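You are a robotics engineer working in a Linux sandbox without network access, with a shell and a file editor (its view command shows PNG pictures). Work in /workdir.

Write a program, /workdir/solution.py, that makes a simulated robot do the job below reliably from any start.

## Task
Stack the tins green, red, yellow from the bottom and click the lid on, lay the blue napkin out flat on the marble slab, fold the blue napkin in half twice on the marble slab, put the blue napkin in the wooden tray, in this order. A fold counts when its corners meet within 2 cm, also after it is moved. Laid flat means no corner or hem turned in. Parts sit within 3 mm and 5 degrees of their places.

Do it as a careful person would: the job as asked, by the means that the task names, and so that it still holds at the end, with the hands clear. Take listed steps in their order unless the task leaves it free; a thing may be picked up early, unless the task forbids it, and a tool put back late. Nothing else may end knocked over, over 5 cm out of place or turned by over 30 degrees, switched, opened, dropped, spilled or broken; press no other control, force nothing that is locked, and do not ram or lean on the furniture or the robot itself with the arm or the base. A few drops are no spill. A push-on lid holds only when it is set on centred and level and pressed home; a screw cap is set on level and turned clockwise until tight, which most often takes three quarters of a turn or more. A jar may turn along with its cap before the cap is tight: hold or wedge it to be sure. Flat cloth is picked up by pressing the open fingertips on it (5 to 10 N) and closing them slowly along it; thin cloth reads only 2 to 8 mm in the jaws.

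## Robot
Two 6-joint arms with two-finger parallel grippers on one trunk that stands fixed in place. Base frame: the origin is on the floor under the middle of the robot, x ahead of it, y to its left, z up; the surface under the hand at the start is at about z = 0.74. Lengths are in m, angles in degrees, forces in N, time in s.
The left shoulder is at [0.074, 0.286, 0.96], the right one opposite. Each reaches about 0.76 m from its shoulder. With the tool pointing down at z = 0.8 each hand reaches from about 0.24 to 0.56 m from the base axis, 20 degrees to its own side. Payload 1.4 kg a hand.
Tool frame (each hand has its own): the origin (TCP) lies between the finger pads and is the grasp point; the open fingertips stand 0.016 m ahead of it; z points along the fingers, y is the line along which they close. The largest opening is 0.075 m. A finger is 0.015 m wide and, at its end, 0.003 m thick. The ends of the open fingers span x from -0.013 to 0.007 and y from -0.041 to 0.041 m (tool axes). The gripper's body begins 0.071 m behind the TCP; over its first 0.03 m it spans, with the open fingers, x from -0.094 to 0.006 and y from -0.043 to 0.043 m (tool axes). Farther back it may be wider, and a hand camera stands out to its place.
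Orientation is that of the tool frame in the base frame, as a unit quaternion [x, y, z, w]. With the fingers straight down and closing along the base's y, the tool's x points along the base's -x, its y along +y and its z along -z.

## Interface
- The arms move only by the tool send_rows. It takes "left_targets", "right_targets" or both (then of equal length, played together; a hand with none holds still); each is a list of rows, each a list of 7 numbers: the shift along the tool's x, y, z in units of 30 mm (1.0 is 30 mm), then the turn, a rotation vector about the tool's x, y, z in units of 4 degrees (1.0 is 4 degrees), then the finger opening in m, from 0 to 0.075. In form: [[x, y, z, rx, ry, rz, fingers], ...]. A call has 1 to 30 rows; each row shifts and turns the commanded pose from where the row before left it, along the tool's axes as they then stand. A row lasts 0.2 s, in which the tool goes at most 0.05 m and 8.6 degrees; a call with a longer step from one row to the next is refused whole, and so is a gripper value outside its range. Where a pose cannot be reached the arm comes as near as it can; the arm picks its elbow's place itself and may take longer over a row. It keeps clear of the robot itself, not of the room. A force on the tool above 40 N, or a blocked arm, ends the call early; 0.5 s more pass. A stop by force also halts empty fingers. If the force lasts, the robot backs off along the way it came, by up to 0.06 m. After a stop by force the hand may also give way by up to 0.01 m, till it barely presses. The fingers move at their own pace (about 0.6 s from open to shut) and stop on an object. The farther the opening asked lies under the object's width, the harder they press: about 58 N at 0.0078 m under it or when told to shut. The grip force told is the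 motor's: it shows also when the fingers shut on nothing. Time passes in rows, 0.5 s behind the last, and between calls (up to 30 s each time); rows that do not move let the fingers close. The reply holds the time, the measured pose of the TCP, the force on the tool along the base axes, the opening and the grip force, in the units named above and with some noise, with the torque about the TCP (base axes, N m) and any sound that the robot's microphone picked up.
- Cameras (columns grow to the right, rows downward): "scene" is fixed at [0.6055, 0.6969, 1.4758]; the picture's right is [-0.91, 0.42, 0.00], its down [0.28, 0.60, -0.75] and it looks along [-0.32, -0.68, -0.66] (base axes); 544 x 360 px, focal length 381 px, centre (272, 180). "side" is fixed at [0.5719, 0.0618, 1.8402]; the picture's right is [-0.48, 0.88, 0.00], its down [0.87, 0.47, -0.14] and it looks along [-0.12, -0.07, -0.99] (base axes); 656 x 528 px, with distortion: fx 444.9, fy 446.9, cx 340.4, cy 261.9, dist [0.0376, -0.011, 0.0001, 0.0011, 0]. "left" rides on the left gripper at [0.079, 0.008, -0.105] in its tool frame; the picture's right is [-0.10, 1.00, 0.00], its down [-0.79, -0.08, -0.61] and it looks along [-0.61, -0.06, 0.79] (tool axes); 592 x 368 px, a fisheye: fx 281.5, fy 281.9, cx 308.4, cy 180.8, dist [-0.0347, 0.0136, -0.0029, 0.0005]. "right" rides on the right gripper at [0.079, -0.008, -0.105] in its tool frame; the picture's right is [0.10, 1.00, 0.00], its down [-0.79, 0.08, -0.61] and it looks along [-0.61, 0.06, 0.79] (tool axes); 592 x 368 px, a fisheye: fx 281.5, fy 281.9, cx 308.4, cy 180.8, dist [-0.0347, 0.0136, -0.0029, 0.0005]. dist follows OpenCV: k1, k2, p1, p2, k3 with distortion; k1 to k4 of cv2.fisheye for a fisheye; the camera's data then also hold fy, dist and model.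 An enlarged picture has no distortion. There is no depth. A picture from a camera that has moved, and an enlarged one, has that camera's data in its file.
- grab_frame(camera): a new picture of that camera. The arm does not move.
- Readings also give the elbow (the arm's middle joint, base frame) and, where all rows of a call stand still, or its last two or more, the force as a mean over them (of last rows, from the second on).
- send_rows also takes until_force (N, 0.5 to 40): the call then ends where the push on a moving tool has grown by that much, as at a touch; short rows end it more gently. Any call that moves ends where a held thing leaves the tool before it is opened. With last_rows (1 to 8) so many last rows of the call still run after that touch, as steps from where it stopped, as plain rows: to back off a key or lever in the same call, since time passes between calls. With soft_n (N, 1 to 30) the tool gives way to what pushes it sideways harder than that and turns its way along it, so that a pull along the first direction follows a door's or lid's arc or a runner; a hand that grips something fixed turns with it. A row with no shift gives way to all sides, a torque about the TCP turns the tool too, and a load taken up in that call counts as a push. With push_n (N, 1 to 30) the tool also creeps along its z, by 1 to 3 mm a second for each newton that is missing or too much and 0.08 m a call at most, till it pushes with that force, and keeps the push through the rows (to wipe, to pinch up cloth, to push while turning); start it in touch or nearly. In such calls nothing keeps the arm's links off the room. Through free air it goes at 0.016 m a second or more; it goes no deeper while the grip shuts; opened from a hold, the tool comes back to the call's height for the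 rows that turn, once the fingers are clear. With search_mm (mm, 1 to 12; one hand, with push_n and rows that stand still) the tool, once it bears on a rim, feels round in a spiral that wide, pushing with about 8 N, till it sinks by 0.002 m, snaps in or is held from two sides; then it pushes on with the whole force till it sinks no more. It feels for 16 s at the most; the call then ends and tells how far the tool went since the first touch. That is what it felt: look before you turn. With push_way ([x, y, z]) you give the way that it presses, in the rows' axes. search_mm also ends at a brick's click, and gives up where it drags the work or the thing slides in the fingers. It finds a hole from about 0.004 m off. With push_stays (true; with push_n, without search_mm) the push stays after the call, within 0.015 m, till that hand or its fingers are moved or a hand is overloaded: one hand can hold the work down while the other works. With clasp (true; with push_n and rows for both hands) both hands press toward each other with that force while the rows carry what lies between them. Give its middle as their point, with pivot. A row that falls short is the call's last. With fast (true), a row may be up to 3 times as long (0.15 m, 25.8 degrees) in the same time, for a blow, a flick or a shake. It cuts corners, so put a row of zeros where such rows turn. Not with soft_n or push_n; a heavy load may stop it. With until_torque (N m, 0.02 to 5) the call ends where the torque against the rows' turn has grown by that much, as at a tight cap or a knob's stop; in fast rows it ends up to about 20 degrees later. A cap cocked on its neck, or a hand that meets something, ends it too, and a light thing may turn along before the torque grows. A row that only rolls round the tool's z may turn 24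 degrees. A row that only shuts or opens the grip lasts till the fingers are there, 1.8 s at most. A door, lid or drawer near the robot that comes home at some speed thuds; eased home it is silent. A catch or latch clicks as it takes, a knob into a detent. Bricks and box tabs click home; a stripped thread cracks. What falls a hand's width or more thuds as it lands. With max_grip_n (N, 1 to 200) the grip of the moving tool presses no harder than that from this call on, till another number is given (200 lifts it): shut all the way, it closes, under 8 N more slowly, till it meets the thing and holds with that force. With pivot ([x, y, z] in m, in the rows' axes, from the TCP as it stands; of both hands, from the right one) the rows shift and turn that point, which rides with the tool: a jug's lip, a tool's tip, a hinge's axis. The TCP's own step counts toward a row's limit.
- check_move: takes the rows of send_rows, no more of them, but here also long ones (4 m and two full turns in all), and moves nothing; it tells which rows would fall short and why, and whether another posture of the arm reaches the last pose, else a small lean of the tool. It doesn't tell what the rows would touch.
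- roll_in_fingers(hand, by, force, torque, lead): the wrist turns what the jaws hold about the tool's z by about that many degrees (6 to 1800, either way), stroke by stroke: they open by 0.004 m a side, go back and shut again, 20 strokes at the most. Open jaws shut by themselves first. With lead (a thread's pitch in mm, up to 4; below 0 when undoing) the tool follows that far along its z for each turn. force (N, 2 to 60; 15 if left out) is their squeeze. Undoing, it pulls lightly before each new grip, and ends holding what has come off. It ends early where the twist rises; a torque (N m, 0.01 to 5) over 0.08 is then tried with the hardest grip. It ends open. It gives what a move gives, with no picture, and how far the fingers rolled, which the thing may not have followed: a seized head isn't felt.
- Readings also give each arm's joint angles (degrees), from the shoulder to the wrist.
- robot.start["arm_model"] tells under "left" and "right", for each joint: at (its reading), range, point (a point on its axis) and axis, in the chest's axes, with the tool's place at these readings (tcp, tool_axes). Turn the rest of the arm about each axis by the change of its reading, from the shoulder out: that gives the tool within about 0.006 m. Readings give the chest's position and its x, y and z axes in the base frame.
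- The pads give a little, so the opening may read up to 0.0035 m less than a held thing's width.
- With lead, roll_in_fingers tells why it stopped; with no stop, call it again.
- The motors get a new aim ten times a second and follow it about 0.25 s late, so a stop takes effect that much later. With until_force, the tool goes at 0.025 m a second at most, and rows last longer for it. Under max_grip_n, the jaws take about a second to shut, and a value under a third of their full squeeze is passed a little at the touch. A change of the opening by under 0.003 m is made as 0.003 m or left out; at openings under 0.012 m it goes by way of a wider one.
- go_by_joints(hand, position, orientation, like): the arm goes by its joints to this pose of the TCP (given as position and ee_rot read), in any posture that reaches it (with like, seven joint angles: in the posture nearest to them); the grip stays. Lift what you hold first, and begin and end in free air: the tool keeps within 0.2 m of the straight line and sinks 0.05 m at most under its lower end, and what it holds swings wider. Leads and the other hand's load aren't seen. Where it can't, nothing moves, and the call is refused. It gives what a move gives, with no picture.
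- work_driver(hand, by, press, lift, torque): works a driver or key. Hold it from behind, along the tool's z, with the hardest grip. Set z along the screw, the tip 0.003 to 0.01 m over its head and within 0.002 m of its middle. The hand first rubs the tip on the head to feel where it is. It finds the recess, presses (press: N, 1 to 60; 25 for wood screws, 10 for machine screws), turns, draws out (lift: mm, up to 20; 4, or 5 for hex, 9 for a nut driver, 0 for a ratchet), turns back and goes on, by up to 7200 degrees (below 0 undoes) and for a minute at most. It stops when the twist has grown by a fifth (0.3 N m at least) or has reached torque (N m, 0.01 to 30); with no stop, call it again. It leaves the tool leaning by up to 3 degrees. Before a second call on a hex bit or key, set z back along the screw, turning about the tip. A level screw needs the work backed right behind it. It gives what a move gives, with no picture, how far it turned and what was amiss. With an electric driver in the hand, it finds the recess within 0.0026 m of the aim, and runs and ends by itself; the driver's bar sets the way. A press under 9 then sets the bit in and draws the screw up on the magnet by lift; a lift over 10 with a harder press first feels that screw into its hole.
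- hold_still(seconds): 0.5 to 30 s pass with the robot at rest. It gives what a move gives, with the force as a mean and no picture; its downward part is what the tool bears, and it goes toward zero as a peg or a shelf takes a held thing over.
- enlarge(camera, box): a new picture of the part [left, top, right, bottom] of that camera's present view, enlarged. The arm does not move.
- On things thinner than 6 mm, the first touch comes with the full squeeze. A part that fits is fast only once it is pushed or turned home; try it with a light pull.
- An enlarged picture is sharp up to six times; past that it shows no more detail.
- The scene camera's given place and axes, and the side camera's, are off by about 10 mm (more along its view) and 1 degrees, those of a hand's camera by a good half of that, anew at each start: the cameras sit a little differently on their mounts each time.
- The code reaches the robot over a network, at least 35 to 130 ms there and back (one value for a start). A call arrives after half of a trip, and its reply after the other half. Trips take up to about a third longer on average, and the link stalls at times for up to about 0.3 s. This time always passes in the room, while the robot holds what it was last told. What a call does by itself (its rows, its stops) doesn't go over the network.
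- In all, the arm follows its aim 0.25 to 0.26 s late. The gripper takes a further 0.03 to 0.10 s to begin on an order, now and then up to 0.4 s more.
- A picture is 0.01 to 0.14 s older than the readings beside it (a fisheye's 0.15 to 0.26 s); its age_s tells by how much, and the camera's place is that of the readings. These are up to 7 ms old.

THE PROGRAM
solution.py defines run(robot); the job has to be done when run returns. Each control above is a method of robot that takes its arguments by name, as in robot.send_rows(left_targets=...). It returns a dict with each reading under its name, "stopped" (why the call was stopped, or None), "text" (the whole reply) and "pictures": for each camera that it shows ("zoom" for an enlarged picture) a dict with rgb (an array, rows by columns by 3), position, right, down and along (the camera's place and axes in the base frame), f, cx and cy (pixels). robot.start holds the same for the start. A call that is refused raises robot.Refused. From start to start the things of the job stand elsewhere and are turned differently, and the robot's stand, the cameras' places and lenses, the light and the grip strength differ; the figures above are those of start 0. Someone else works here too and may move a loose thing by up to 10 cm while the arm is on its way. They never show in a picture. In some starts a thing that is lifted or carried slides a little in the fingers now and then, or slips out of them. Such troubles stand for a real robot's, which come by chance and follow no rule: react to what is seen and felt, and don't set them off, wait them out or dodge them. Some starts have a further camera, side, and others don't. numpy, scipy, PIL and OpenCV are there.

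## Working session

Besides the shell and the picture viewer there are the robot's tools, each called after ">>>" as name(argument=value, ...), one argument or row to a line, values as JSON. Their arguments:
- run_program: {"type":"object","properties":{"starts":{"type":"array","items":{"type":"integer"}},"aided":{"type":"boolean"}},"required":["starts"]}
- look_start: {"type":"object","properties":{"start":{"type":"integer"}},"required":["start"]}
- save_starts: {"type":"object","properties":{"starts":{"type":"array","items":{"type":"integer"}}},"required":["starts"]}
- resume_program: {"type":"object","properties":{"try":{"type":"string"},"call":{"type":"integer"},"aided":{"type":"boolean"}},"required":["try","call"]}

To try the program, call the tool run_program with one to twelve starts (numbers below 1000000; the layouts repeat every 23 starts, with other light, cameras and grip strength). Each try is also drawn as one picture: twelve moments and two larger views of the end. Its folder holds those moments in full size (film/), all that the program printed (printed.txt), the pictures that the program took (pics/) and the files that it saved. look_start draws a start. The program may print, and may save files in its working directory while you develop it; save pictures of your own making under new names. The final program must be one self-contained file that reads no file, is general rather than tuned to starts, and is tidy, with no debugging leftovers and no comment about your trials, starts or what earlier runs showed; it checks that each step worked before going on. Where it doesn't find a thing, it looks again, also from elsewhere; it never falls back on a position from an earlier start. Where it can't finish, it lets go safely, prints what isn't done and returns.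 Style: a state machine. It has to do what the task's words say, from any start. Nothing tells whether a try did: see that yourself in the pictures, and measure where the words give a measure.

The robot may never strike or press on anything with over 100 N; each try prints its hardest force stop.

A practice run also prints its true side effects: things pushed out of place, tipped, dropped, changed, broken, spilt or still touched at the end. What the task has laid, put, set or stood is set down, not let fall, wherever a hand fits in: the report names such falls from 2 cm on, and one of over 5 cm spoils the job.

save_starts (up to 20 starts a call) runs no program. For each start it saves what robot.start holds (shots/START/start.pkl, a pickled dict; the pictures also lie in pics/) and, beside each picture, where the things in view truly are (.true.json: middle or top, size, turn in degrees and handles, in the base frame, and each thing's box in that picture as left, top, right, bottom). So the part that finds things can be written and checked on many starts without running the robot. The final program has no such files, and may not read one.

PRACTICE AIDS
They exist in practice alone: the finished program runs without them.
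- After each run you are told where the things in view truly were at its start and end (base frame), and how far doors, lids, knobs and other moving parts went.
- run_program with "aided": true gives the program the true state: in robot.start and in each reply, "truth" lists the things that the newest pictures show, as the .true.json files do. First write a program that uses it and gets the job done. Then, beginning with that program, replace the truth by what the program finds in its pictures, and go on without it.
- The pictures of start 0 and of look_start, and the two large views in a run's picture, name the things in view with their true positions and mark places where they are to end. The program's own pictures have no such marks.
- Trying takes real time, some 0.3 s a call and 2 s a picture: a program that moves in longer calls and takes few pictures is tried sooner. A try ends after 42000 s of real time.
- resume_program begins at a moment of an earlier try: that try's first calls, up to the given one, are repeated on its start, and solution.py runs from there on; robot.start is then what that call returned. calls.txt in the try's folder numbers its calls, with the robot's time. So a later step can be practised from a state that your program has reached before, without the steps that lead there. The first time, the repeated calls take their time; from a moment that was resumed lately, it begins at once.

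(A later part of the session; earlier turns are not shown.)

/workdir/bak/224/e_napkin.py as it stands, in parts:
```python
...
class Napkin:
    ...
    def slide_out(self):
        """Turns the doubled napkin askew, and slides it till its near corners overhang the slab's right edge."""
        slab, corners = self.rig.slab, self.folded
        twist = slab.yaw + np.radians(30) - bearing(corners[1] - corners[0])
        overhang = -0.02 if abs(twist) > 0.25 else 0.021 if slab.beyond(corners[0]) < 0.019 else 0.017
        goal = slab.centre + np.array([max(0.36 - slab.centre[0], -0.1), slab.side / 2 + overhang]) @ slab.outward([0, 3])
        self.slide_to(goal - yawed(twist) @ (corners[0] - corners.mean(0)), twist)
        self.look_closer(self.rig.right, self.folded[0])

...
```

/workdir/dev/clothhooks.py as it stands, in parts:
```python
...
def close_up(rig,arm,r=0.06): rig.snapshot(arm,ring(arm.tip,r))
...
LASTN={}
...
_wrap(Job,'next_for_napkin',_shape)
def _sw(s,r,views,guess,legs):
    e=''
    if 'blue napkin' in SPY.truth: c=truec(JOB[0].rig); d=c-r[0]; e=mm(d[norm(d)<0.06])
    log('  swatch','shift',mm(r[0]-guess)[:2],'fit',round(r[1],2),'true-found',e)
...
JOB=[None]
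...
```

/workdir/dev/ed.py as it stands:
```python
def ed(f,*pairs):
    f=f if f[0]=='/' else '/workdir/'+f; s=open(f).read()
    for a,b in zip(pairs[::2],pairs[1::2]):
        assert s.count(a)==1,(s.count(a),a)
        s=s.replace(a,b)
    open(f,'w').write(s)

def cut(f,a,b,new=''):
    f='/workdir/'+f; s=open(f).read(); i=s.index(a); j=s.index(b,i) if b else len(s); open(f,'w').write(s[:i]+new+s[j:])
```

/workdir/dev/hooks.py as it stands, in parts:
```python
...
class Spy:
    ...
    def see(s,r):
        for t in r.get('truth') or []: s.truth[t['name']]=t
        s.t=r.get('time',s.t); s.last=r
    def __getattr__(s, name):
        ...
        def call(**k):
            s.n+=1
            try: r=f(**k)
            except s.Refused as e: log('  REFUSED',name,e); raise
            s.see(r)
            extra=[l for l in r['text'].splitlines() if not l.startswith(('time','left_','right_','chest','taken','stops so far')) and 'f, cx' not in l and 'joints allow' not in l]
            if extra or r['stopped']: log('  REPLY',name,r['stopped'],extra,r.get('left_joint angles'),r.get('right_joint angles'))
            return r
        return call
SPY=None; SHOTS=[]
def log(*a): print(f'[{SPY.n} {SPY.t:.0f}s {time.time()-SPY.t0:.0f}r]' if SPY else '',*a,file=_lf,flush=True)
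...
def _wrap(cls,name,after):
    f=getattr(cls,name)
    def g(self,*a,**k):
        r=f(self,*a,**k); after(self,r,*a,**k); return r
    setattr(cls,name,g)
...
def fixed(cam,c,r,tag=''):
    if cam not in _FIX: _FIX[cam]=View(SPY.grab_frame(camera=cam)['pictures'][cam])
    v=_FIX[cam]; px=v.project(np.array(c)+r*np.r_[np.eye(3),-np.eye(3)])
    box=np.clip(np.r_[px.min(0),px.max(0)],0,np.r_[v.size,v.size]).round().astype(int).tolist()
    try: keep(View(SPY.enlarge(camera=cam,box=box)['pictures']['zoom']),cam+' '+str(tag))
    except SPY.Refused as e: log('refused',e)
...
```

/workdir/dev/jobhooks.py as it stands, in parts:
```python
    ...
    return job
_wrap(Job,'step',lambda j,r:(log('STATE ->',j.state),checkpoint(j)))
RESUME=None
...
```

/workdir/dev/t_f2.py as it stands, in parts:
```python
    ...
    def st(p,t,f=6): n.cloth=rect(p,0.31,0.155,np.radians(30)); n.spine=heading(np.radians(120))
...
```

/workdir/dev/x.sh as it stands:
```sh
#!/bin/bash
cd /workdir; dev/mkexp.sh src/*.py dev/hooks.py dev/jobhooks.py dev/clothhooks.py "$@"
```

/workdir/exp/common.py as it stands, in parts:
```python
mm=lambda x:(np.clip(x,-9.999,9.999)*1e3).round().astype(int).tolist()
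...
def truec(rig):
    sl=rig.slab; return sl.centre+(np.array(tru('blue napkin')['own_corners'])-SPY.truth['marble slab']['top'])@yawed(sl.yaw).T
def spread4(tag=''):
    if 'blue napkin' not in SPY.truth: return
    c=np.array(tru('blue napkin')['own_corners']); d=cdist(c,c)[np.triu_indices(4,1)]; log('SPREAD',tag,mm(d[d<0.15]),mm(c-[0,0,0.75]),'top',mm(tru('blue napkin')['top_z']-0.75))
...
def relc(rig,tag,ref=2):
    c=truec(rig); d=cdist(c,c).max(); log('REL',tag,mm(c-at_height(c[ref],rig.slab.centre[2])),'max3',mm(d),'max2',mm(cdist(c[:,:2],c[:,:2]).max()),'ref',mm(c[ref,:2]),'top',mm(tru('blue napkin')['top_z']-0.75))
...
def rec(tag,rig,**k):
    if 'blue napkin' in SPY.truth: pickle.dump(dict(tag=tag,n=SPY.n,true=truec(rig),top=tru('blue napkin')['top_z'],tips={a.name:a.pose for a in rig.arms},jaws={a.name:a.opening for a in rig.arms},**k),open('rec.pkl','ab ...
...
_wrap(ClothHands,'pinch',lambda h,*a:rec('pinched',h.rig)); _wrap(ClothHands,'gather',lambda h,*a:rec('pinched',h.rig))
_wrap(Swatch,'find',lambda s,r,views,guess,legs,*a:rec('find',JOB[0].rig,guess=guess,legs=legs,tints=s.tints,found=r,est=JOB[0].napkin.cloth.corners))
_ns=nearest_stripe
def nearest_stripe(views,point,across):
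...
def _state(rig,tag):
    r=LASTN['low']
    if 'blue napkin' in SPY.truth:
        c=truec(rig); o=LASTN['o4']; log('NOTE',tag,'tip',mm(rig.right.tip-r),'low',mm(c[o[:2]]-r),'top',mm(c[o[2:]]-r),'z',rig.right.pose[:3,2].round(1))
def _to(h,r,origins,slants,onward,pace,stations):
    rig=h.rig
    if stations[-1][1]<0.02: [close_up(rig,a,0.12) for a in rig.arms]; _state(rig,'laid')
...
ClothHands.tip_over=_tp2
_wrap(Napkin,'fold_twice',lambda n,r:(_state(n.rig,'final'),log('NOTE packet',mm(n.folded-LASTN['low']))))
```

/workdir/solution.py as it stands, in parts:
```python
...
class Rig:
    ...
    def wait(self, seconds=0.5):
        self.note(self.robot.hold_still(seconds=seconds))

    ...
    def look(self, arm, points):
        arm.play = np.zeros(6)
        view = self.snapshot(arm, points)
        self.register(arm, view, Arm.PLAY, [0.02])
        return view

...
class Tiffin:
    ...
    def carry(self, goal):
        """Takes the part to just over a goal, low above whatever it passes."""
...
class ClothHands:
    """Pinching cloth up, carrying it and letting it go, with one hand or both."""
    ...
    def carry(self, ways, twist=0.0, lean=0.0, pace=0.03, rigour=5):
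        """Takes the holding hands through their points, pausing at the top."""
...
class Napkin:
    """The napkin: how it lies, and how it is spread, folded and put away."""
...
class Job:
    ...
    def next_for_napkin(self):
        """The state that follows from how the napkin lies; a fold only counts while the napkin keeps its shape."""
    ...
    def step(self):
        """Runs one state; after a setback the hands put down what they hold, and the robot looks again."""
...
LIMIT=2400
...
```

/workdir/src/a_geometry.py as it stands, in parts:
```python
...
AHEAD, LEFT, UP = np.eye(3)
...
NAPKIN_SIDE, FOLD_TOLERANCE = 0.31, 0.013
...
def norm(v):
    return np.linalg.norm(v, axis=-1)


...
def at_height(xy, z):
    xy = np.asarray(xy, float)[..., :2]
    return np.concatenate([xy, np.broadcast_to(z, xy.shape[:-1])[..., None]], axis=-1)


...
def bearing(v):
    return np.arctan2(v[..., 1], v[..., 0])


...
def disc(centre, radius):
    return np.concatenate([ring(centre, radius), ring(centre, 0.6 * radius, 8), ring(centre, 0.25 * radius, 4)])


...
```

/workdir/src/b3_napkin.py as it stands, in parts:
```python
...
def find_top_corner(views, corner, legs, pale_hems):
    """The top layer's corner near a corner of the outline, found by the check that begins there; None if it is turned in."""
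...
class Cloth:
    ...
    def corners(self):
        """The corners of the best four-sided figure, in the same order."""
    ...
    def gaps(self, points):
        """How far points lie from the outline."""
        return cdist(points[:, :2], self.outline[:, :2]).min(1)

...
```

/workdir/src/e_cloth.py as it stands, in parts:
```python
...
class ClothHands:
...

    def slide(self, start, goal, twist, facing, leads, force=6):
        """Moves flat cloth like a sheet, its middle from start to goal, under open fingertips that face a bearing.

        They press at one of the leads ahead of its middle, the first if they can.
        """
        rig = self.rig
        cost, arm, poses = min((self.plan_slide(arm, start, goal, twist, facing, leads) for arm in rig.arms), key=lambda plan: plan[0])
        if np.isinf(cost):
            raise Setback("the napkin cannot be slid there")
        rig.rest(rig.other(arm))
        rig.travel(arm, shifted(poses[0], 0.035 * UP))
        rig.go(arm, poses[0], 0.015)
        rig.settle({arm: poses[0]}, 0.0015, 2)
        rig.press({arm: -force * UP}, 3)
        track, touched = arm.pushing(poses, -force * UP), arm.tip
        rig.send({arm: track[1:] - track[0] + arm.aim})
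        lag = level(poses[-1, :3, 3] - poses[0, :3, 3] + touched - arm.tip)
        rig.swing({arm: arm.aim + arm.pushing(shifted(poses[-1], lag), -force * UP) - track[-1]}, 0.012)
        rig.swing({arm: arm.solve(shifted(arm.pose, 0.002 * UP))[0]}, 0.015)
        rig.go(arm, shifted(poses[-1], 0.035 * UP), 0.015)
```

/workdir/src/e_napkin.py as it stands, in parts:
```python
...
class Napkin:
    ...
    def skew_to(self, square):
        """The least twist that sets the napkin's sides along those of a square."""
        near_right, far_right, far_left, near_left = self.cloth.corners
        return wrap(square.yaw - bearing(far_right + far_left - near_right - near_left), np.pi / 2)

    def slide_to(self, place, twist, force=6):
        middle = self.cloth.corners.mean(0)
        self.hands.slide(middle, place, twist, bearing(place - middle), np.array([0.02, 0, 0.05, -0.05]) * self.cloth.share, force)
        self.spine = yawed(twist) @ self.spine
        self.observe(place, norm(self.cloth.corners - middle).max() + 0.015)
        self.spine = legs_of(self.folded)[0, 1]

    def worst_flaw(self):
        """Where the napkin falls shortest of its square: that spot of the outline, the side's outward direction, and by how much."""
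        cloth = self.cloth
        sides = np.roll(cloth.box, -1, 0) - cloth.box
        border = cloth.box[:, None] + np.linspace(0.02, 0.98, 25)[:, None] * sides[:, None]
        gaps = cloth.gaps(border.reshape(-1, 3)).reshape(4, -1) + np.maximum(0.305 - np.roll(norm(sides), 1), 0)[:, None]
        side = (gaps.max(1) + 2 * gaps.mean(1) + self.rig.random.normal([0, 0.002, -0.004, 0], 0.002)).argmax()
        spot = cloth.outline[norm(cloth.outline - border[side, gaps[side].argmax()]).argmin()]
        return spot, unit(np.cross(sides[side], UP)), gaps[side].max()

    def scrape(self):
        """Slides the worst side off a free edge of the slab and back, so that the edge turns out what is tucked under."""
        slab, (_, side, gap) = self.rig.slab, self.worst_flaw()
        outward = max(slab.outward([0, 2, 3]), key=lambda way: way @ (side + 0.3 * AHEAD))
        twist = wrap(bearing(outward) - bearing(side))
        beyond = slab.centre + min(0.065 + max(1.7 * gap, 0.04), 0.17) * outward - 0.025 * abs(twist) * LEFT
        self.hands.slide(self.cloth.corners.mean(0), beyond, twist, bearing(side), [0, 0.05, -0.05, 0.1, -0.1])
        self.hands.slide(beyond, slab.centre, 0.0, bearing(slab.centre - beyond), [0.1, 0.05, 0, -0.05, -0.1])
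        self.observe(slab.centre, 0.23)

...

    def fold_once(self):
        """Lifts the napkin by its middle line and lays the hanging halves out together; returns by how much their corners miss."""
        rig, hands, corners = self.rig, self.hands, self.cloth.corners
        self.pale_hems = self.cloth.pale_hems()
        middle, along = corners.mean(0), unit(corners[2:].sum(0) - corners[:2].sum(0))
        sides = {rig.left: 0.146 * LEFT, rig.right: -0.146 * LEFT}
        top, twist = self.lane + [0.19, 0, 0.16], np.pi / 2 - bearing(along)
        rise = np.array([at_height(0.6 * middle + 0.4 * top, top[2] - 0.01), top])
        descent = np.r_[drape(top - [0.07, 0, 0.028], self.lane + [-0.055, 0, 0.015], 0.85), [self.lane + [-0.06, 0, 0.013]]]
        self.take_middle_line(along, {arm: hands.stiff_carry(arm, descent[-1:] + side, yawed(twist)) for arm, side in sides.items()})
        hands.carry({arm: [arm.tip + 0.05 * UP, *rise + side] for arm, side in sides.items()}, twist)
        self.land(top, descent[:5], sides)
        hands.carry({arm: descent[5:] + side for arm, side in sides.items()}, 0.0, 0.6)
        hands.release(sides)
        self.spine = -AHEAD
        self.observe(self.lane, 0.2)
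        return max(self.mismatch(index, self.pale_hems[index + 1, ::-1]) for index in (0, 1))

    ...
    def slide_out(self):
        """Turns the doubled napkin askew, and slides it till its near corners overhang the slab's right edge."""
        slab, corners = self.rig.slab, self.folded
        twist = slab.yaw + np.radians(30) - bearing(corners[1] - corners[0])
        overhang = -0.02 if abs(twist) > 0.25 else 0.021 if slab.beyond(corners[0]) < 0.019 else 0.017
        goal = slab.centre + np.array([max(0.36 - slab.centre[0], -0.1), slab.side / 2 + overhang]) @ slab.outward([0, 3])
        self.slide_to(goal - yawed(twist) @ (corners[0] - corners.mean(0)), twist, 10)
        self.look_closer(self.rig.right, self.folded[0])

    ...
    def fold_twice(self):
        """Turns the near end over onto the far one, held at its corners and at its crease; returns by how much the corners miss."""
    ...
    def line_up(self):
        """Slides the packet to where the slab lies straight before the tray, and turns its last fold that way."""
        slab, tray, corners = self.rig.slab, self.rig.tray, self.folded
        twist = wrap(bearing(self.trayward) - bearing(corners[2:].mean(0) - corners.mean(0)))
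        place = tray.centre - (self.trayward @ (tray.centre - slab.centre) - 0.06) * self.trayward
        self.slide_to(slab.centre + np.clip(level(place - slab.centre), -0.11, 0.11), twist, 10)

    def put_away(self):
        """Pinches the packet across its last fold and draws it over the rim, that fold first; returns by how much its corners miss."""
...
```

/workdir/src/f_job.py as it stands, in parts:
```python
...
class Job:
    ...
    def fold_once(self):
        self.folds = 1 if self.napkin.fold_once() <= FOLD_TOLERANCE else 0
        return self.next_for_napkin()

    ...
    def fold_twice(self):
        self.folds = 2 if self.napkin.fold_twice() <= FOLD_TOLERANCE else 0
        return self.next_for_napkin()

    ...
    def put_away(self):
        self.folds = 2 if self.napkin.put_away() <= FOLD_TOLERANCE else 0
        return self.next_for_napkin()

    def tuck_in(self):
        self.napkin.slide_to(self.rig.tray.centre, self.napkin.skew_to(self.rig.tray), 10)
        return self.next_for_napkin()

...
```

```bash
cd /workdir && ls runs | tail -13 && grep -v "seen\|drawn\|REPLY" runs/224_start99/log.txt | sed -n 20,110p | cut -c1-230; cat dev/t_f1.py; cat dev/kin.py
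```

```text
223_start53
224_start101
224_start102
224_start103
224_start105
224_start108
224_start109
224_start110
224_start92
224_start93
224_start96
224_start97
224_start99
[184 211s 194r]   grip yellow [ -3.4  41.2 -17.3] tilt [-0.1  0.3] open 0.0035
[187 214s 197r]   grip yellow [ -3.2  41.  -17.5] tilt [ 0.2 -0.2] open 0.0035
[187 214s 197r]   aimed (array([ 0.,  0., 61.]), 1) [-0.7 -1.2 62.5]
[192 217s 202r]   grip yellow [ -3.4  41.3 -17.1] tilt [-0.  -0.1] open 0.0035
[203 227s 215r]   refind yellow [0.3409 0.5208 0.8667] [0.5 0.2]
[203 227s 215r] STATE -> move_part
[205 229s 217r] PLAN lid left [0.3409 0.5208 0.8687]
[209 232s 220r]   refind yellow [0.3421 0.5213 0.8652] [-0.1 -1.5]
[214 240s 226r]   refind lid [ 0.4413 -0.0875  0.7479] [-0.2  0.3]
[217 242s 228r]   refind lid [ 0.4417 -0.0874  0.7481] [-0.2  0.4]
[223 248s 234r]   grip lid [-1.1 -0.5  6.7] tilt [ 0.5 -0.5] open 0.0226
[227 259s 248r]   grip lid [-0.5 -0.7  6.5] tilt [-0.5 -0.5] open 0.0227
[231 262s 255r]   grip lid [-0.7 -0.5  6.6] tilt [-0.2 -0.1] open 0.0226
[231 262s 255r]   aimed (array([ 0.,  0., 52.]), 2) [-0.4  0.  24.8]
[236 266s 260r]   grip lid [-1.3 -0.7  6.2] tilt [-0.7 -1.2] open 0.0226
[252 281s 289r]   refind lid [0.3408 0.5219 0.8675] [-0.3 -0.6]
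[252 281s 289r] STATE -> find_napkin
[258 287s 294r]   SHAPE find_napkin -> draw_out sides [199, 108, 197, 68] cg [38, 3, 1, 4] eg 32 true [110, 107, 145, 111] [45, 214] 0.17
[258 287s 294r] STATE -> draw_out
[286 333s 496r] STATE -> stretch
[296 357s 650r]   release at [1.8, 2.1]
[304 371s 670r]   SHAPE stretch -> lay_flat sides [279, 277, 171, 221] cg [0, 8, 80, 4] eg 68 true [168, 182, 212, 199] [24, 315] 0.4
[304 371s 670r] STATE -> lay_flat
[317 393s 719r]   release at [0.2, 1.7]
[319 398s 742r] SETBACK lay_flat Setback('the cloth did not come up between the fingers') ['lay_flat', 'lay_flat', 'take_near_hem', '_pn', 'pinch']
[319 398s 742r] STATE -> find_napkin
[329 412s 754r]   SHAPE find_napkin -> lay_flat sides [214, 299, 218, 321] cg [5, 101, 33, 61] eg 84 true [165, 180, 219, 212] [21, 319] 0.4
[329 412s 754r] STATE -> lay_flat
[342 436s 789r]   release at [1.6, 0.0]
[344 441s 803r] SETBACK lay_flat Setback('the cloth did not come up between the fingers') ['lay_flat', 'lay_flat', 'take_near_hem', '_pn', 'pinch']
[344 441s 803r] STATE -> find_napkin
[350 451s 812r]   SHAPE find_napkin -> fetch sides [94, 287, 253, 421] cg [23, 15, 4, 162] eg 136 true [155, 170, 209, 205] [19, 313] 0.38
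[350 451s 812r] STATE -> fetch
[359 465s 834r]   release at [4.5]
[371 491s 935r]   release at [1.8]
[373 494s 948r] STATE -> find_napkin
[381 503s 956r]   SHAPE find_napkin -> draw_out sides [128, 194, 142, 211] cg [76, 5, 3, 31] eg 65 true [108, 51, 101, 230] [147, 151] 0.21
[381 503s 956r] STATE -> draw_out
[393 524s 1011r]   shut [2.4]
[405 547s 1086r]   shut [1.8]
[416 570s 1152r] STATE -> stretch
[425 581s 1191r]   release at [3.6]
[439 617s 1338r]   release at [2.2, 1.8]
[447 631s 1350r]   SHAPE stretch -> draw_out sides [258, 280, 226, 316] cg [3, 10, 25, 63] eg 48 true [91, 258, 157, 243] [178, 281] 0.52
[447 631s 1350r] STATE -> draw_out
[459 650s 1372r]   shut [0.0]
[470 664s 1400r]   shut [1.6]
[481 691s 1463r] STATE -> stretch
[489 703s 1494r]   release at [3.4]
[502 729s 1566r]   release at [2.7, 1.6]
[510 743s 1578r]   SHAPE stretch -> lay_flat sides [240, 281, 289, 294] cg [9, 7, 16, 6] eg 27 true [227, 290, 158, 286] [328, 361] 0.69
[510 743s 1578r] STATE -> lay_flat
[525 777s 1656r]   release at [1.7, 2.2]
[537 799s 1676r]   SHAPE lay_flat -> scrape sides [302, 309, 302, 297] cg [1, 3, 3, 4] eg 9 true [308, 306, 297, 290] [434, 415] 0.92
[537 799s 1676r] STATE -> scrape
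[537 799s 1676r]   flaw [-144, -146] [-1. -0.] 18
[563 833s 1723r]   SHAPE scrape -> smooth sides [309, 310, 308, 307] cg [2, 2, 3, 6] eg 9 true [309, 307, 304, 302] [437, 428] 0.95
[563 833s 1723r] STATE -> smooth
[589 877s 1772r] NOTE smoothed sides [311, 311, 313, 307] [314, 313, 313, 315] diag [439, 439] [442, 445] z [1, 1, 4, 1] top 11 open 0.97 share 1.045 at [-4, -3] -2
[589 877s 1772r]   SHAPE smooth -> fold_once sides [314, 313, 313, 315] cg [3, 2, 2, 5] eg 6 true [313, 311, 311, 307] [439, 439] 0.97
[589 877s 1772r] STATE -> fold_once
[589 877s 1772r] NOTE flat sides [311, 311, 313, 307] [314, 313, 313, 315] diag [439, 439] [442, 445] z [1, 1, 4, 1] top 11 open 0.97 share 1.045 at [-4, -3] -2
[589 877s 1772r]   stripe left 1.0
[589 877s 1772r]   stripe right -0.5
[602 898s 1798r]   stripe left 2.0
[604 899s 1802r]   stripe right 1.5
[611 905s 1819r]   stripe left -0.5
[613 919s 1864r]   shut [1.5, 1.7]
[621 932s 1914r]   release at [1.5, 1.7]
[633 951s 1932r]   swatch shift [2, 1] fit 0.87 true-found [[-3, 1, 12], [-10, -2, 10]]
[637 955s 1935r]   swatch shift [-1, -2] fit 0.98 true-found [[-4, 0, 3], [-2, 0, 9]]
[637 955s 1935r]   RESULT fold_once 2.0
[637 955s 1935r] NOTE result left [2, 0, 6] right [7, 3, 2] top 17 est 2 sides [152, 313, 148, 313]
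[637 955s 1935r]   SHAPE fold_once -> slide_out sides [152, 313, 148, 313] cg [5, 2, 1, 9] eg 12 true [6, 309, 8, 312] [309, 312] 0.49
[637 955s 1935r] NAP  [[461, 428, 755], [463, 428, 761], [467, 119, 764], [460, 116, 762]] open 0.49 top 0.767 jaws []
[637 955s 1935r] STATE -> slide_out
[639 955s 1935r] SPREAD fold_once [6, 8] [[461, 428, 5], [463, 428, 11], [467, 119, 14], [460, 116, 12]] top 17
[662 990s 1985r] NOTE overhang est 1 0.73 true [2, 4] z [12, 14]
[662 990s 1985r]   SHAPE slide_out -> slide_out sides [144, 314, 153, 314] cg [6, 2, 2, 6] eg 11 true [6, 309, 7, 312] [309, 312] 0.49
[662 990s 1985r] NAP  [[619, 319, 755], [620, 318, 761], [400, 101, 764], [394, 103, 762]] open 0.49 top 0.767 jaws []
[662 990s 1985r] STATE -> slide_out
[663 990s 1985r] SPREAD slide_out [6, 7] [[619, 319, 5], [620, 318, 11], [400, 101, 14], [394, 103, 12]] top 17
[689 1031s 2028r] NOTE overhang est 24 0.55 true [23, 26] z [10, 11]
[689 1031s 2028r]   SHAPE slide_out -> slide_out sides [149, 311, 150, 317] cg [4, 3, 1, 6] eg 7 true [6, 307, 6, 310] [308, 310] 0.49
[689 1031s 2028r] NAP  [[626, 250, 755], [626, 249, 761], [370, 79, 761], [365, 82, 760]] open 0.49 top 0.767 jaws []
[689 1031s 2028r] STATE -> slide_out
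[690 1031s 2028r] SPREAD slide_out [6, 6] [[626, 250, 5], [626, 249, 11], [370, 79, 11], [365, 82, 10]] top 17
[715 1070s 2067r] NOTE overhang est 19 0.53 true [22, 25] z [10, 11]
[715 1070s 2067r]   SHAPE slide_out -> fold_twice sides [146, 309, 150, 319] cg [7, 1, 1, 6] eg 9 true [6, 306, 7, 309] [306, 310] 0.49
[715 1070s 2067r] NAP  [[625, 249, 755], [626, 248, 761], [370, 80, 761], [364, 83, 760]] open 0.49 top 0.767 jaws []
[715 1070s 2067r] STATE -> fold_twice
from kin import *
for s in map(int,sys.argv[1:]):
    rig,n,h=setup(s); n.cloth=c=rect(n.mat,0.31,0.31,0); c.views=[]; c.hem_tint=lambda w:w[0]; c.outline=Square(n.mat,0,0.31).outline(60)
    lib.Swatch=lambda *a:0; lib.nearest_stripe=lambda *a:np.zeros(3); rig.snapshot=lambda *a:0; rig.wait=lambda *a:0; n.mismatch=lambda *a:0
    pc=h.plan_carry
    def p(*a):
        r=pc(*a)
        for arm,q in r.items(): print('  ',arm.name[0],desc(arm.pose),'>',*[desc(x) for x in q[[len(q)//3,2*len(q)//3,-1]]])
        return r
    h.plan_carry=p; print(s,rig.slab.centre[:2]); n.fold_once()
from lib import *
mm=lambda x:(np.array(x)*1e3).round().astype(int).tolist()
desc=lambda p:f"{np.degrees(bearing(-(turn_onto(p[:3, 2], -UP) @ p[:3, 0]))):.0f}/{p[:2,2].round(1)}"
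import lib
for k in 'log close_up checkpoint fixed relc'.split(): setattr(lib,k,lambda *a,**k:None)
lib.PP=dict(slant=0.85,a=0.021,b=0.021,d=0.03,bite=0.0115,x=0.46,z=0.013); lib.mm=mm; lib.truec=lambda r:np.zeros((4,3)); lib.JOB=[None]
def _send(rig,tracks,jaws=None):
    for a,t in tracks.items():
        a.aim=a.angles=np.array(t[-1]); a.jaw=np.ravel((jaws or {}).get(a,a.jaw))[-1]; a.opening=max(a.jaw,0.002)
Rig.send=_send
class FC:
    def __init__(s,c): s.corners=s.box=c; s.centre=c.mean(0); s.share=norm(c[1]-c[0])*norm(c[2]-c[1])/0.31**2
def rect(c,d,w,yaw): return FC(c+np.array([[-d,-w,0],[d,-w,0],[d,w,0],[-d,w,0]])/2@yawed(yaw).T)
def setup(s):
    rig,T=fake(s); n=Napkin(rig); t=T.get('wooden tray',dict(centre=rig.slab.centre+[0.1,0.32,0],yaw=0)); rig.tray=Square(at_height(t['centre'],0.762),np.radians(wrap(t['yaw'] if 'yaw' in t else t['turn'],90)),TRAY_SIDE)
    for a in rig.arms: a.angles=a.aim=a.solve(rig.rest_pose(a))[0]
    n.observe=lambda *a:None; n.find_corner=lambda *a:0; n.swatches=[0]*4
    return rig,n,n.hands
Rig.relax=lambda *a:None
```

```bash
cd /workdir && cat > /tmp/e.py <<'EOF'
import sys; sys.path.insert(0,'dev')
from ed import *
cut('dev/clothhooks.py','def _sw(s,r','JOB=[None]','''def _mi(c,r,corner,legs,pale):
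    e=''; f=find_top_corner(c.views,corner,legs,pale)
    if 'blue napkin' in SPY.truth: t=truec(JOB[0].rig); d=t-corner; d=d[norm(d)<0.07]; e=mm(d[np.argsort(-d[:,2])]@np.r_[legs,[UP]].T)
    log('  swatch',mm(r),f is not None and mm(legs@(f-corner)),'true',e); rec('mismatch',JOB[0].rig,corner=corner,legs=legs,pale=pale,found=f,est=c.corners)
_wrap(Cloth,'mismatch',_mi)
''')
cut('exp/common.py',"_wrap(Swatch,'find'","_ns=nearest_stripe")
cut('exp/common.py',"def _to(h,r,origins","_wrap(Napkin,'fold_twice',lambda n,r:(_state",'''def _rv(n,r,corner,legs):
    LASTN['low']=r
    if 'blue napkin' in SPY.truth: log('NOTE review',mm(r-corner),mm(sorted(truec(n.rig)-r,key=norm)[:2]))
_wrap(Napkin,'review_lower_corner',_rv)
def _to(h,r,origins,slants,onward,pace,stations):
    rig=h.rig
    if stations[-1][1]<0.02: [close_up(rig,a,0.12) for a in rig.arms]; _state(rig,'laid'); rec('laid',rig,low=LASTN['low'])
_wrap(ClothHands,'turn_over',_to)
''')
ed('src/e_napkin.py','''        self.hands.slide(self.cloth.corners.mean(0), beyond, twist, bearing(side), [0, 0.05, -0.05, 0.1, -0.1])
''','''        self.hands.slide(self.cloth.corners.mean(0), beyond, twist, bearing(side), [0, 0.05, -0.05, 0.1, -0.1])
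''')
EOF
python3 /tmp/e.py; grep -n "scrape\|flaw" runs/224_start*/log.txt | grep -v STATE | cut -c1-200 | grep -v seen | head -70
```

```text
runs/224_start101/log.txt:94:[510 713s 1522r]   SHAPE lay_flat -> scrape sides [299, 305, 301, 299] cg [2, 1, 1, 3] eg 10 true [306, 308, 311, 274] [425, 422] 0.93
runs/224_start101/log.txt:96:[510 713s 1522r]   flaw [154, -71] [1.  0.1] 13
runs/224_start101/log.txt:98:[536 750s 1571r]   SHAPE scrape -> sweep sides [304, 303, 301, 301] cg [2, 2, 1, 3] eg 10 true [308, 306, 309, 286] [433, 422] 0.94
runs/224_start101/log.txt:100:[536 750s 1571r]   flaw [127, -152] [-0. -1.] 13
runs/224_start101/log.txt:102:[552 772s 1600r]   SHAPE sweep -> scrape sides [305, 301, 301, 301] cg [2, 1, 1, 3] eg 11 true [308, 303, 309, 287] [434, 420] 0.94
runs/224_start101/log.txt:104:[552 772s 1600r]   flaw [-145, 104] [-1.  0.] 12
runs/224_start101/log.txt:106:[578 806s 1663r]   SHAPE scrape -> smooth sides [307, 309, 310, 296] cg [4, 2, 1, 3] eg 9 true [306, 311, 312, 290] [435, 427] 0.96
runs/224_start101/log.txt:216:[998 1456s 2729r]   SHAPE lay_flat -> scrape sides [312, 310, 303, 298] cg [6, 8, 1, 16] eg 9 true [306, 254, 280, 305] [383, 424] 0.93
runs/224_start101/log.txt:218:[998 1456s 2729r]   flaw [-145, 135] [-1.  0.] 24
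runs/224_start101/log.txt:220:[1033 1501s 2793r]   SHAPE scrape -> sweep sides [316, 315, 309, 308] cg [6, 9, 1, 1] eg 13 true [307, 304, 310, 310] [441, 429] 0.96
runs/224_start101/log.txt:222:[1033 1501s 2793r]   flaw [-141, 170] [0.1 1. ] 19
runs/224_start101/log.txt:226:[1063 1548s 2836r]   SHAPE sweep -> scrape sides [317, 313, 304, 311] cg [6, 9, 1, 12] eg 24 true [309, 308, 302, 309] [440, 428] 0.96
runs/224_start101/log.txt:228:[1063 1548s 2836r]   flaw [-138, 164] [0.1 1. ] 26
runs/224_start101/log.txt:230:[1094 1595s 2903r]   SHAPE scrape -> smooth sides [310, 293, 314, 313] cg [6, 1, 8, 6] eg 7 true [310, 305, 301, 307] [438, 427] 0.96
runs/224_start101/log.txt:236:[1114 1626s 2935r]   flaw [178, -94] [0.9 0.3] 25
runs/224_start101/log.txt:238:[1125 1644s 2959r]   SHAPE sweep -> scrape sides [295, 299, 312, 309] cg [5, 8, 8, 5] eg 10 true [308, 308, 309, 305] [439, 430] 0.97
runs/224_start101/log.txt:240:[1125 1644s 2959r]   flaw [174, -97] [1.  0.3] 27
runs/224_start101/log.txt:242:[1152 1679s 3019r]   SHAPE scrape -> smooth sides [313, 299, 309, 309] cg [4, 2, 3, 5] eg 6 true [309, 304, 305, 307] [441, 426] 0.95
runs/224_start101/log.txt:267:[1247 1826s 3231r]   flaw [-132, -160] [-1.  -0.1] 13
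runs/224_start102/log.txt:64:[368 478s 923r]   SHAPE lay_flat -> scrape sides [307, 290, 298, 314] cg [2, 1, 4, 56] eg 39 true [263, 219, 311, 284] [429, 318] 0.87
runs/224_start102/log.txt:66:[368 478s 923r]   flaw [-129, 113] [-1.  0.] 55
runs/224_start102/log.txt:68:[394 512s 1004r]   SHAPE scrape -> fold_once sides [308, 306, 313, 311] cg [1, 2, 6, 2] eg 4 true [313, 309, 308, 301] [437, 434] 0.96
runs/224_start102/log.txt:168:[764 1164s 2324r]   SHAPE lay_flat -> scrape sides [300, 317, 304, 300] cg [1, 7, 6, 5] eg 15 true [307, 274, 288, 299] [416, 410] 0.92
runs/224_start102/log.txt:170:[764 1164s 2324r]   flaw [-152, -106] [-1.  0.] 16
runs/224_start102/log.txt:172:[790 1203s 2376r]   SHAPE scrape -> smooth sides [310, 312, 311, 309] cg [1, 5, 3, 4] eg 7 true [311, 301, 296, 303] [437, 419] 0.94
runs/224_start102/log.txt:217:[982 1534s 3032r]   SHAPE lay_flat -> scrape sides [305, 310, 299, 309] cg [2, 5, 9, 4] eg 8 true [305, 302, 282, 302] [440, 400] 0.94
runs/224_start102/log.txt:219:[982 1534s 3032r]   flaw [134, 151] [1. 0.] 24
runs/224_start102/log.txt:221:[1009 1574s 3086r]   SHAPE scrape -> sweep sides [305, 317, 306, 317] cg [1, 6, 7, 2] eg 7 true [302, 307, 285, 302] [441, 403] 0.94
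runs/224_start102/log.txt:223:[1009 1574s 3086r]   flaw [-145, -151] [-1. -0.] 20
runs/224_start102/log.txt:225:[1026 1598s 3115r]   SHAPE sweep -> scrape sides [306, 305, 306, 311] cg [1, 4, 9, 2] eg 7 true [307, 309, 285, 302] [441, 408] 0.94
runs/224_start102/log.txt:227:[1026 1598s 3115r]   flaw [147, 143] [1. 0.] 17
runs/224_start102/log.txt:229:[1053 1639s 3188r]   SHAPE scrape -> smooth sides [307, 310, 302, 310] cg [2, 6, 4, 3] eg 7 true [306, 309, 285, 302] [441, 408] 0.95
runs/224_start102/log.txt:247:[1159 1823s 3387r]   flaw [148, 138] [0. 1.] 24
runs/224_start102/log.txt:249:[1174 1845s 3422r]   SHAPE sweep -> scrape sides [313, 315, 306, 315] cg [2, 7, 4, 3] eg 5 true [310, 306, 297, 311] [440, 425] 0.95
runs/224_start102/log.txt:251:[1174 1845s 3422r]   flaw [152, 21] [ 1. -0.] 9
runs/224_start102/log.txt:253:[1200 1885s 3499r]   SHAPE scrape -> fold_once sides [309, 310, 308, 312] cg [2, 6, 1, 1] eg 5 true [307, 310, 302, 310] [441, 428] 0.95
runs/224_start103/log.txt:85:[486 724s 1560r]   SHAPE lay_flat -> scrape sides [295, 315, 312, 315] cg [2, 1, 7, 3] eg 8 true [313, 305, 297, 306] [435, 428] 0.96
runs/224_start103/log.txt:87:[486 724s 1560r]   flaw [145, -138] [ 1. -0.] 12
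runs/224_start103/log.txt:89:[512 756s 1608r]   SHAPE scrape -> fold_once sides [302, 314, 312, 314] cg [1, 1, 7, 2] eg 7 true [312, 306, 302, 303] [438, 427] 0.96
runs/224_start103/log.txt:256:[1130 1736s 3538r]   SHAPE lay_flat -> scrape sides [304, 304, 307, 304] cg [2, 6, 2, 51] eg 34 true [267, 257, 298, 301] [430, 358] 0.9
runs/224_start103/log.txt:258:[1130 1736s 3538r]   flaw [-122, 118] [0. 1.] 55
runs/224_start103/log.txt:260:[1157 1776s 3623r]   SHAPE scrape -> sweep sides [292, 299, 306, 301] cg [13, 11, 1, 50] eg 33 true [270, 251, 291, 285] [426, 344] 0.89
runs/224_start103/log.txt:262:[1157 1776s 3623r]   flaw [-59, 157] [-0.9  0.5] 56
runs/224_start103/log.txt:264:[1168 1794s 3652r]   SHAPE sweep -> scrape sides [301, 305, 301, 298] cg [38, 18, 1, 45] eg 29 true [273, 256, 293, 288] [429, 352] 0.9
runs/224_start103/log.txt:266:[1168 1794s 3652r]   flaw [-60, 157] [-0.9  0.5] 55
runs/224_start103/log.txt:268:[1194 1830s 3729r]   SHAPE scrape -> smooth sides [307, 312, 315, 305] cg [4, 8, 2, 46] eg 29 true [254, 268, 301, 294] [439, 342] 0.94
runs/224_start103/log.txt:272:[1194 1830s 3729r]   flaw [-127, 126] [-1.   0.1] 49
runs/224_start103/log.txt:274:[1213 1862s 3773r]   SHAPE sweep -> scrape sides [308, 310, 289, 299] cg [3, 7, 2, 28] eg 12 true [253, 266, 304, 306] [435, 355] 0.93
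runs/224_start103/log.txt:276:[1213 1862s 3773r]   flaw [-120, 131] [0.1 1. ] 52
runs/224_start103/log.txt:278:[1239 1899s 3861r]   SHAPE scrape -> sweep sides [292, 304, 306, 299] cg [17, 11, 3, 42] eg 26 true [250, 264, 293, 288] [430, 335] 0.92
runs/224_start103/log.txt:280:[1239 1899s 3861r]   flaw [-30, 174] [-0.8  0.6] 47
runs/224_start103/log.txt:288:[1264 1935s 3906r]   SHAPE find_napkin -> scrape sides [304, 303, 306, 299] cg [33, 11, 3, 45] eg 27 true [243, 265, 293, 287] [430, 329] 0.91
runs/224_start103/log.txt:290:[1264 1935s 3906r]   flaw [-32, 170] [-0.8  0.6] 52
runs/224_start103/log.txt:292:[1290 1969s 3984r]   SHAPE scrape -> sweep sides [308, 313, 315, 298] cg [4, 8, 3, 38] eg 20 true [252, 269, 301, 294] [440, 340] 0.94
runs/224_start103/log.txt:294:[1290 1969s 3984r]   flaw [-120, 130] [0. 1.] 49
runs/224_start103/log.txt:296:[1311 1997s 4021r]   SHAPE sweep -> scrape sides [308, 312, 310, 303] cg [5, 8, 2, 44] eg 26 true [253, 265, 301, 294] [440, 336] 0.93
runs/224_start103/log.txt:298:[1311 1997s 4021r]   flaw [-119, 127] [0. 1.] 52
runs/224_start103/log.txt:300:[1337 2042s 4105r]   SHAPE scrape -> smooth sides [301, 306, 314, 301] cg [10, 2, 47, 16] eg 26 true [254, 262, 291, 292] [436, 331] 0.92
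runs/224_start103/log.txt:307:[1347 2054s 4115r]   flaw [-9, 181] [0.7 0.7] 44
runs/224_start103/log.txt:309:[1364 2077s 4143r]   SHAPE sweep -> scrape sides [300, 307, 306, 306] cg [10, 2, 44, 43] eg 27 true [251, 264, 291, 292] [436, 330] 0.92
runs/224_start103/log.txt:311:[1364 2077s 4143r]   flaw [-10, 172] [0.7 0.7] 51
runs/224_start103/log.txt:313:[1391 2114s 4197r]   SHAPE scrape -> sweep sides [308, 306, 306, 311] cg [7, 4, 45, 4] eg 26 true [256, 261, 300, 308] [439, 347] 0.93
runs/224_start103/log.txt:315:[1391 2114s 4197r]   flaw [84, 153] [1.  0.3] 51
runs/224_start105/log.txt:59:[362 446s 742r]   SHAPE lay_flat -> scrape sides [293, 314, 303, 311] cg [2, 4, 4, 4] eg 17 true [311, 297, 314, 313] [437, 437] 0.94
runs/224_start105/log.txt:61:[362 446s 742r]   flaw [-145, 2] [-1. -0.] 18
runs/224_start105/log.txt:63:[389 486s 820r]   SHAPE scrape -> fold_once sides [316, 315, 311, 310] cg [1, 4, 5, 2] eg 4 true [313, 309, 315, 314] [442, 443] 0.98
runs/224_start105/log.txt:239:[1064 1540s 2866r]   SHAPE lay_flat -> scrape sides [312, 310, 289, 255] cg [6, 6, 1, 1] eg 10 true [202, 303, 305, 300] [427, 349] 0.86
runs/224_start105/log.txt:241:[1064 1540s 2866r]   flaw [-144, -112] [-0. -1.] 54
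runs/224_start105/log.txt:243:[1091 1586s 2930r]   SHAPE scrape -> sweep sides [305, 311, 306, 297] cg [10, 4, 0, 6] eg 10 true [261, 286, 302, 311] [441, 376] 0.94
runs/224_start105/log.txt:245:[1091 1586s 2930r]   flaw [-136, -138] [ 0. -1.] 38
```

```bash
cd /workdir && cat > /tmp/e.py <<'EOF'
import sys; sys.path.insert(0,'dev')
from ed import *
ed('src/e_napkin.py','def slide_to(self, place, twist, force=6):','def slide_to(self, place, twist):',
 '* self.cloth.share, force)','* self.cloth.share)',
 '(corners[0] - corners.mean(0)), twist, 10)','(corners[0] - corners.mean(0)), twist)',
 '-0.11, 0.11), twist, 10)','-0.11, 0.11), twist)',
 'side = (gaps.max(1) + 2 * gaps.mean(1) + self.rig.random.normal([0, 0.002, -0.004, 0], 0.002)).argmax()',
 'side = self.rig.random.normal((gaps.max(1) + 2 * gaps.mean(1)) * [1, 1, 0.75, 1], 0.002).argmax()')
ed('src/e_cloth.py','def slide(self, start, goal, twist, facing, leads, force=6):','def slide(self, start, goal, twist, facing, leads, force=10):')
ed('src/f_job.py','self.napkin.skew_to(self.rig.tray), 10)','self.napkin.skew_to(self.rig.tray))',
 'self.folds = 1 if self.napkin.fold_once() <= FOLD_TOLERANCE else 0','self.folds = 1 if self.napkin.fold_once() <= self.tolerance(FIRST_FOLD) else 0',
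 'self.folds = 2 if self.napkin.fold_twice() <= FOLD_TOLERANCE else 0','self.folds = 2 if self.napkin.fold_twice() <= self.tolerance(SECOND_FOLD) else 0',
 'self.folds = 2 if self.napkin.put_away() <= FOLD_TOLERANCE else 0','self.folds = 2 if self.napkin.put_away() <= self.tolerance(SECOND_FOLD) else 0',
 '''    def fold_once(self):
''','''    def tolerance(self, limits):
        """By how much a fold's corners may seem to miss: the more, the more often the napkin has been creased."""
        return np.interp(self.visits["fold_once"], (1, self.PATIENCE["fold_once"]), limits)

    def fold_once(self):
''')
EOF
python3 /tmp/e.py; sed -n 1,50p src/a_geometry.py
```

```text
"""Stacks and closes a tiffin, then spreads a napkin, folds it twice and puts it in the tray.

Everything is measured with the hand cameras. The marble slab serves as the target against
which the arms are calibrated, and as the reference in every later picture.
"""
import collections
import contextlib
import functools
import itertools
from dataclasses import dataclass

import cv2
import numpy as np
from scipy import ndimage
from scipy.optimize import least_squares
from scipy.spatial.distance import cdist
from scipy.spatial.transform import Rotation

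HANDS = ("left", "right")
AHEAD, LEFT, UP = np.eye(3)
FINGERS_DOWN = np.diag([-1.0, 1.0, -1.0])

TABLE_HEIGHT = 0.74
SLAB_SIDE, SLAB_THICKNESS = 0.37, 0.01
MARBLE_TINT = np.array([1.06, 1.0, 0.87])

# A tin is placed by the middle line of its bead, the lid by its outer edge.
RIM_RADIUS, RIM_HEIGHT, BEAD_RADIUS = 0.0428, 0.0445, 0.00175
LID_RADIUS, LID_HEIGHT, KNOB_HEIGHT = 0.045, 0.0065, 0.0215
TIN_PITCH, LID_PITCH = 0.04, 0.002
SCAN_STEP = 0.00025

NAPKIN_SIDE, FOLD_TOLERANCE = 0.31, 0.013
CHECK_PITCH, STRIPE_WIDTH = NAPKIN_SIDE / 10, 0.008
TRAY_SIDE, TRAY_WALL, TRAY_FLOOR, TRAY_HEIGHT = 0.215, 0.005, 0.005, 0.022

JAW_OPEN = 0.075
TIP_AHEAD = 0.016
JOINT_STIFFNESS = np.array([75.0, 75.0, 75.0, 10.0, 10.0, 10.0])


class Setback(Exception):
    """A step did not work out; the job may look again and retry."""


# ---------------------------------------------------------------- geometry

def norm(v):
    return np.linalg.norm(v, axis=-1)
```

```bash
cd /workdir && cat > /tmp/e.py <<'EOF'
import sys; sys.path.insert(0,'dev')
from ed import *
ed('src/a_geometry.py','''NAPKIN_SIDE, FOLD_TOLERANCE = 0.31, 0.013
''','''NAPKIN_SIDE = 0.31
FIRST_FOLD, SECOND_FOLD = (0.011, 0.014), (0.008, 0.013)
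''')
ed('dev/hooks.py','''            try: r=f(**k)
''','''            t1=time.time()
            try: r=f(**k); s.busy=getattr(s,'_b',0)
''','''            s.see(r)
            extra''','''            s.see(r); BUSY[name]+=time.time()-t1
            extra''',"; s.busy=getattr(s,'_b',0)","","SPY=None; SHOTS=[]","SPY=None; SHOTS=[]; BUSY=collections.Counter()")
ed('dev/jobhooks.py',"log('STATE ->',j.state)","log('STATE ->',j.state,'cpu',round(time.process_time()),{k[:4]:round(v) for k,v in BUSY.items()})")
EOF
python3 /tmp/e.py; cat > exp/loop.py <<'EOF'
FIRST_FOLD=(0.014,0.014); SECOND_FOLD=(0.03,0.03); LIMIT=1e9; SOFT,HARD=2800,4300
def main(job):
    el=lambda:time.time()-SPY.t0; errors=0
    while job.state!='done' and el()<HARD+500*(job.folds>0) and errors<5 and job.visits['find_parts']<10:
        s=job.state; job.visits[s]+=1
        try:
            job.step()
            if s in('fold_once','fold_twice','line_up','put_away') and job.state!='find_napkin':
                fixed('scene',job.napkin.cloth.centre,0.14 if s in('fold_once','slide_out') else 0.1,s); spread4(s)
            if job.state=='finish' and el()<SOFT:
                log('AGAIN'); job.folds=0; job.state=job.next_for_napkin()
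        except Exception: log(traceback.format_exc()); errors+=1; job.state='find_napkin'
def pairs(n):
    c=truec(n.rig)[LASTN['order']]; return 'left',mm(c[2]-c[3]),'right',mm(c[1]-c[0]),'low',mm(c[3]-n.rig.left.tip),mm(c[0]-n.rig.right.tip),'span',mm(n.rig.left.tip-n.rig.right.tip)
_wrap(Napkin,'landing_mismatch',lambda n,r,arm:(LASTN.__setitem__(arm.name,r),arm is n.rig.right and log('NOTE landed',LASTN.get('var'),'est',mm(LASTN['left']),mm(r),*pairs(n))))
EOF
cat > exp/v225.py <<'EOF'
_land=Napkin.land
def land(n,top,way,sides):
    rig,h=n.rig,n.hands
    for v in ['A',*np.random.permutation(list('BCD'))][:4 if SPY.n%2 else 0]:
        LASTN['var']=v; s={a:x*(0.150/0.146 if v=='B' else 1) for a,x in sides.items()}; w=way; t=top
        if v=='C': t=top-0.1*AHEAD; w=np.linspace(t,way[-1],6)[1:]
        if v in 'BC': h.carry({a:[t+x+0.001*UP] for a,x in s.items()})
        rig.wait(1.0); close_up(rig,rig.left,0.2); log('NOTE hang',v,*pairs(n))
        h.carry({a:w+x for a,x in s.items()},0.0,0.0,0.048 if v=='D' else 0.03)
        list(map(n.landing_mismatch,sides))
        h.carry({a:[at_height(way[-2],top[2]),top]+x for a,x in sides.items()})
    LASTN['var']='real'; _land(n,top,way,sides)
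Napkin.land=land
_turn=ClothHands.turn_over
def turn_over(h,origins,slants,onward,pace,stations):
    if stations[-1][1]>0.02: return _turn(h,origins,slants,onward,pace,stations)
    rig=h.rig; b=0.009*(SPY.n%2); log('NOTE bias',b); st=np.array(stations)+[b,0,0]
    _turn(h,origins,slants,onward,pace,[*st[:2],[-0.025+b,0.036,120]])
    for a in rig.arms: rig.look(a,disc(LASTN['low']+(0.15*LEFT if a is rig.left else 0),0.12))
    _state(rig,'stop'); rec('stop',rig,low=LASTN['low'])
    _turn(h,origins,slants,onward,pace,st[2:])
ClothHands.turn_over=turn_over
_put=Napkin.put_away
def put_away(n):
    v=SPY.n%2; log('NOTE put variant',v); relc(n.rig,'before'); p=ClothHands.pinch; t=ClothHands.touch
    def pinch(h,bites):
        for b in bites.values():
            if v: b.dip=np.radians(6)
        p(h,bites); close_up(h.rig,list(bites)[0],0.2); relc(h.rig,'pinched')
    ClothHands.pinch=pinch
    if v: ClothHands.touch=lambda h,bites,force:t(h,bites,force+5)
    try: return _put(n)
    finally: ClothHands.pinch=p; ClothHands.touch=t; relc(n.rig,'after')
Napkin.put_away=put_away
EOF
dev/x.sh exp/common.py exp/loop.py exp/v225.py; cat dev/lib.py | head -40; python3 -m pyflakes solution.py 2>&1 | head; cat dev/t_f2.py
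```

```text
import sys,glob,pickle,os
sys.path.insert(0,'/workdir/dev')
from mont import *
for _f in sorted(glob.glob('/workdir/src/*.py')): exec(compile(open(_f).read(),_f,'exec'))
np.set_printoptions(precision=4, suppress=True, linewidth=180)
def lv(f):
    d=pickle.load(open(f,'rb')); v=View.__new__(View); v.__dict__=d['view']; v.rgb=v.rgb.astype(np.float32); d['v']=v; v.__dict__.setdefault('glare',225)
    if 'slab' in d: d['slab']=Square(**d['slab'])
    return d
def rundir(r): return sorted(glob.glob(f'/workdir/runs/{r}')+glob.glob(f'/workdir/runs/{r}_*'))[0]
def views(r,lo=0,hi=99999): return [lv(f) for f in sorted(glob.glob(rundir(r)+'/v/*.pkl')) if lo<=int(os.path.basename(f)[:4])<=hi]
def u8(a): return np.ascontiguousarray(np.clip(a,0,255).astype(np.uint8))
def ck(run,n=None):
    class U(pickle.Unpickler):
        def persistent_load(s,name): return globals()[name]
    fs=sorted(glob.glob(rundir(run)+'/ck/*.pkl'))
    return U(open(fs[-1] if n is None else f'{rundir(run)}/ck/{n:04d}.pkl','rb')).load()
import json
def things(s): 
    T={}
    for f in glob.glob(f'/workdir/shots/{s}/pics/*.true.json'): T.update({t['name']:t for t in json.load(open(f))['things']})
    return T
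class FakeRobot:
    def __init__(s,n): s.start=load(n)
def fake(n):
    rig=Rig(FakeRobot(n)); T=things(n); rig.slab=Square(np.array(T['marble slab']['top']),0.0,SLAB_SIDE)
    g=np.array(T['green tiffin tin']['centre']); rig.posts['lid']=(at_height(g,0.871),0.045); rig.posts['knob']=(at_height(g,0.888),0.013)
    return rig,T
python3.13: No module named pyflakes
from kin import *
for s in map(int,sys.argv[1:]):
    rig,n,h=setup(s); sl=rig.slab.centre; n.cloth=rect(n.lane,0.155,0.31,0); n.look_closer=lambda *a:0; n.mismatch=lambda *a:0
    def st(p,t,f=6): n.cloth=rect(p,0.31,0.155,np.radians(30)); n.spine=heading(np.radians(120))
    n.slide_to=st; n.slide_out(); n.slide_out()
    def low(g):
        for a in rig.arms:
            P=g+np.array([[0,0.025,0],[0,0.07,0],[-0.04,0.025,0]]); a.lens.frame=a.pose@a.camera_in_hand(); print('\n   ',a.name,'px',a.lens.project(P).round().tolist(),'tip',a.lens.project(a.tip).round(),'eye',mm(a.lens.eye-P[0]),end='')
        return g,np.array([-AHEAD,LEFT])
    n.see_lower_corner=low; tp=h.tip_over; h.tip_over=lambda a,o:(print('  z',a.pose[:3,2].round(1),'y',a.pose[:3,1].round(1),'x',a.pose[:3,0].round(1)),tp(a,o))
    print(s,sl[:2],end='')
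    try: n.fold_twice()
    except Setback as e: print('   FAIL',e)
```

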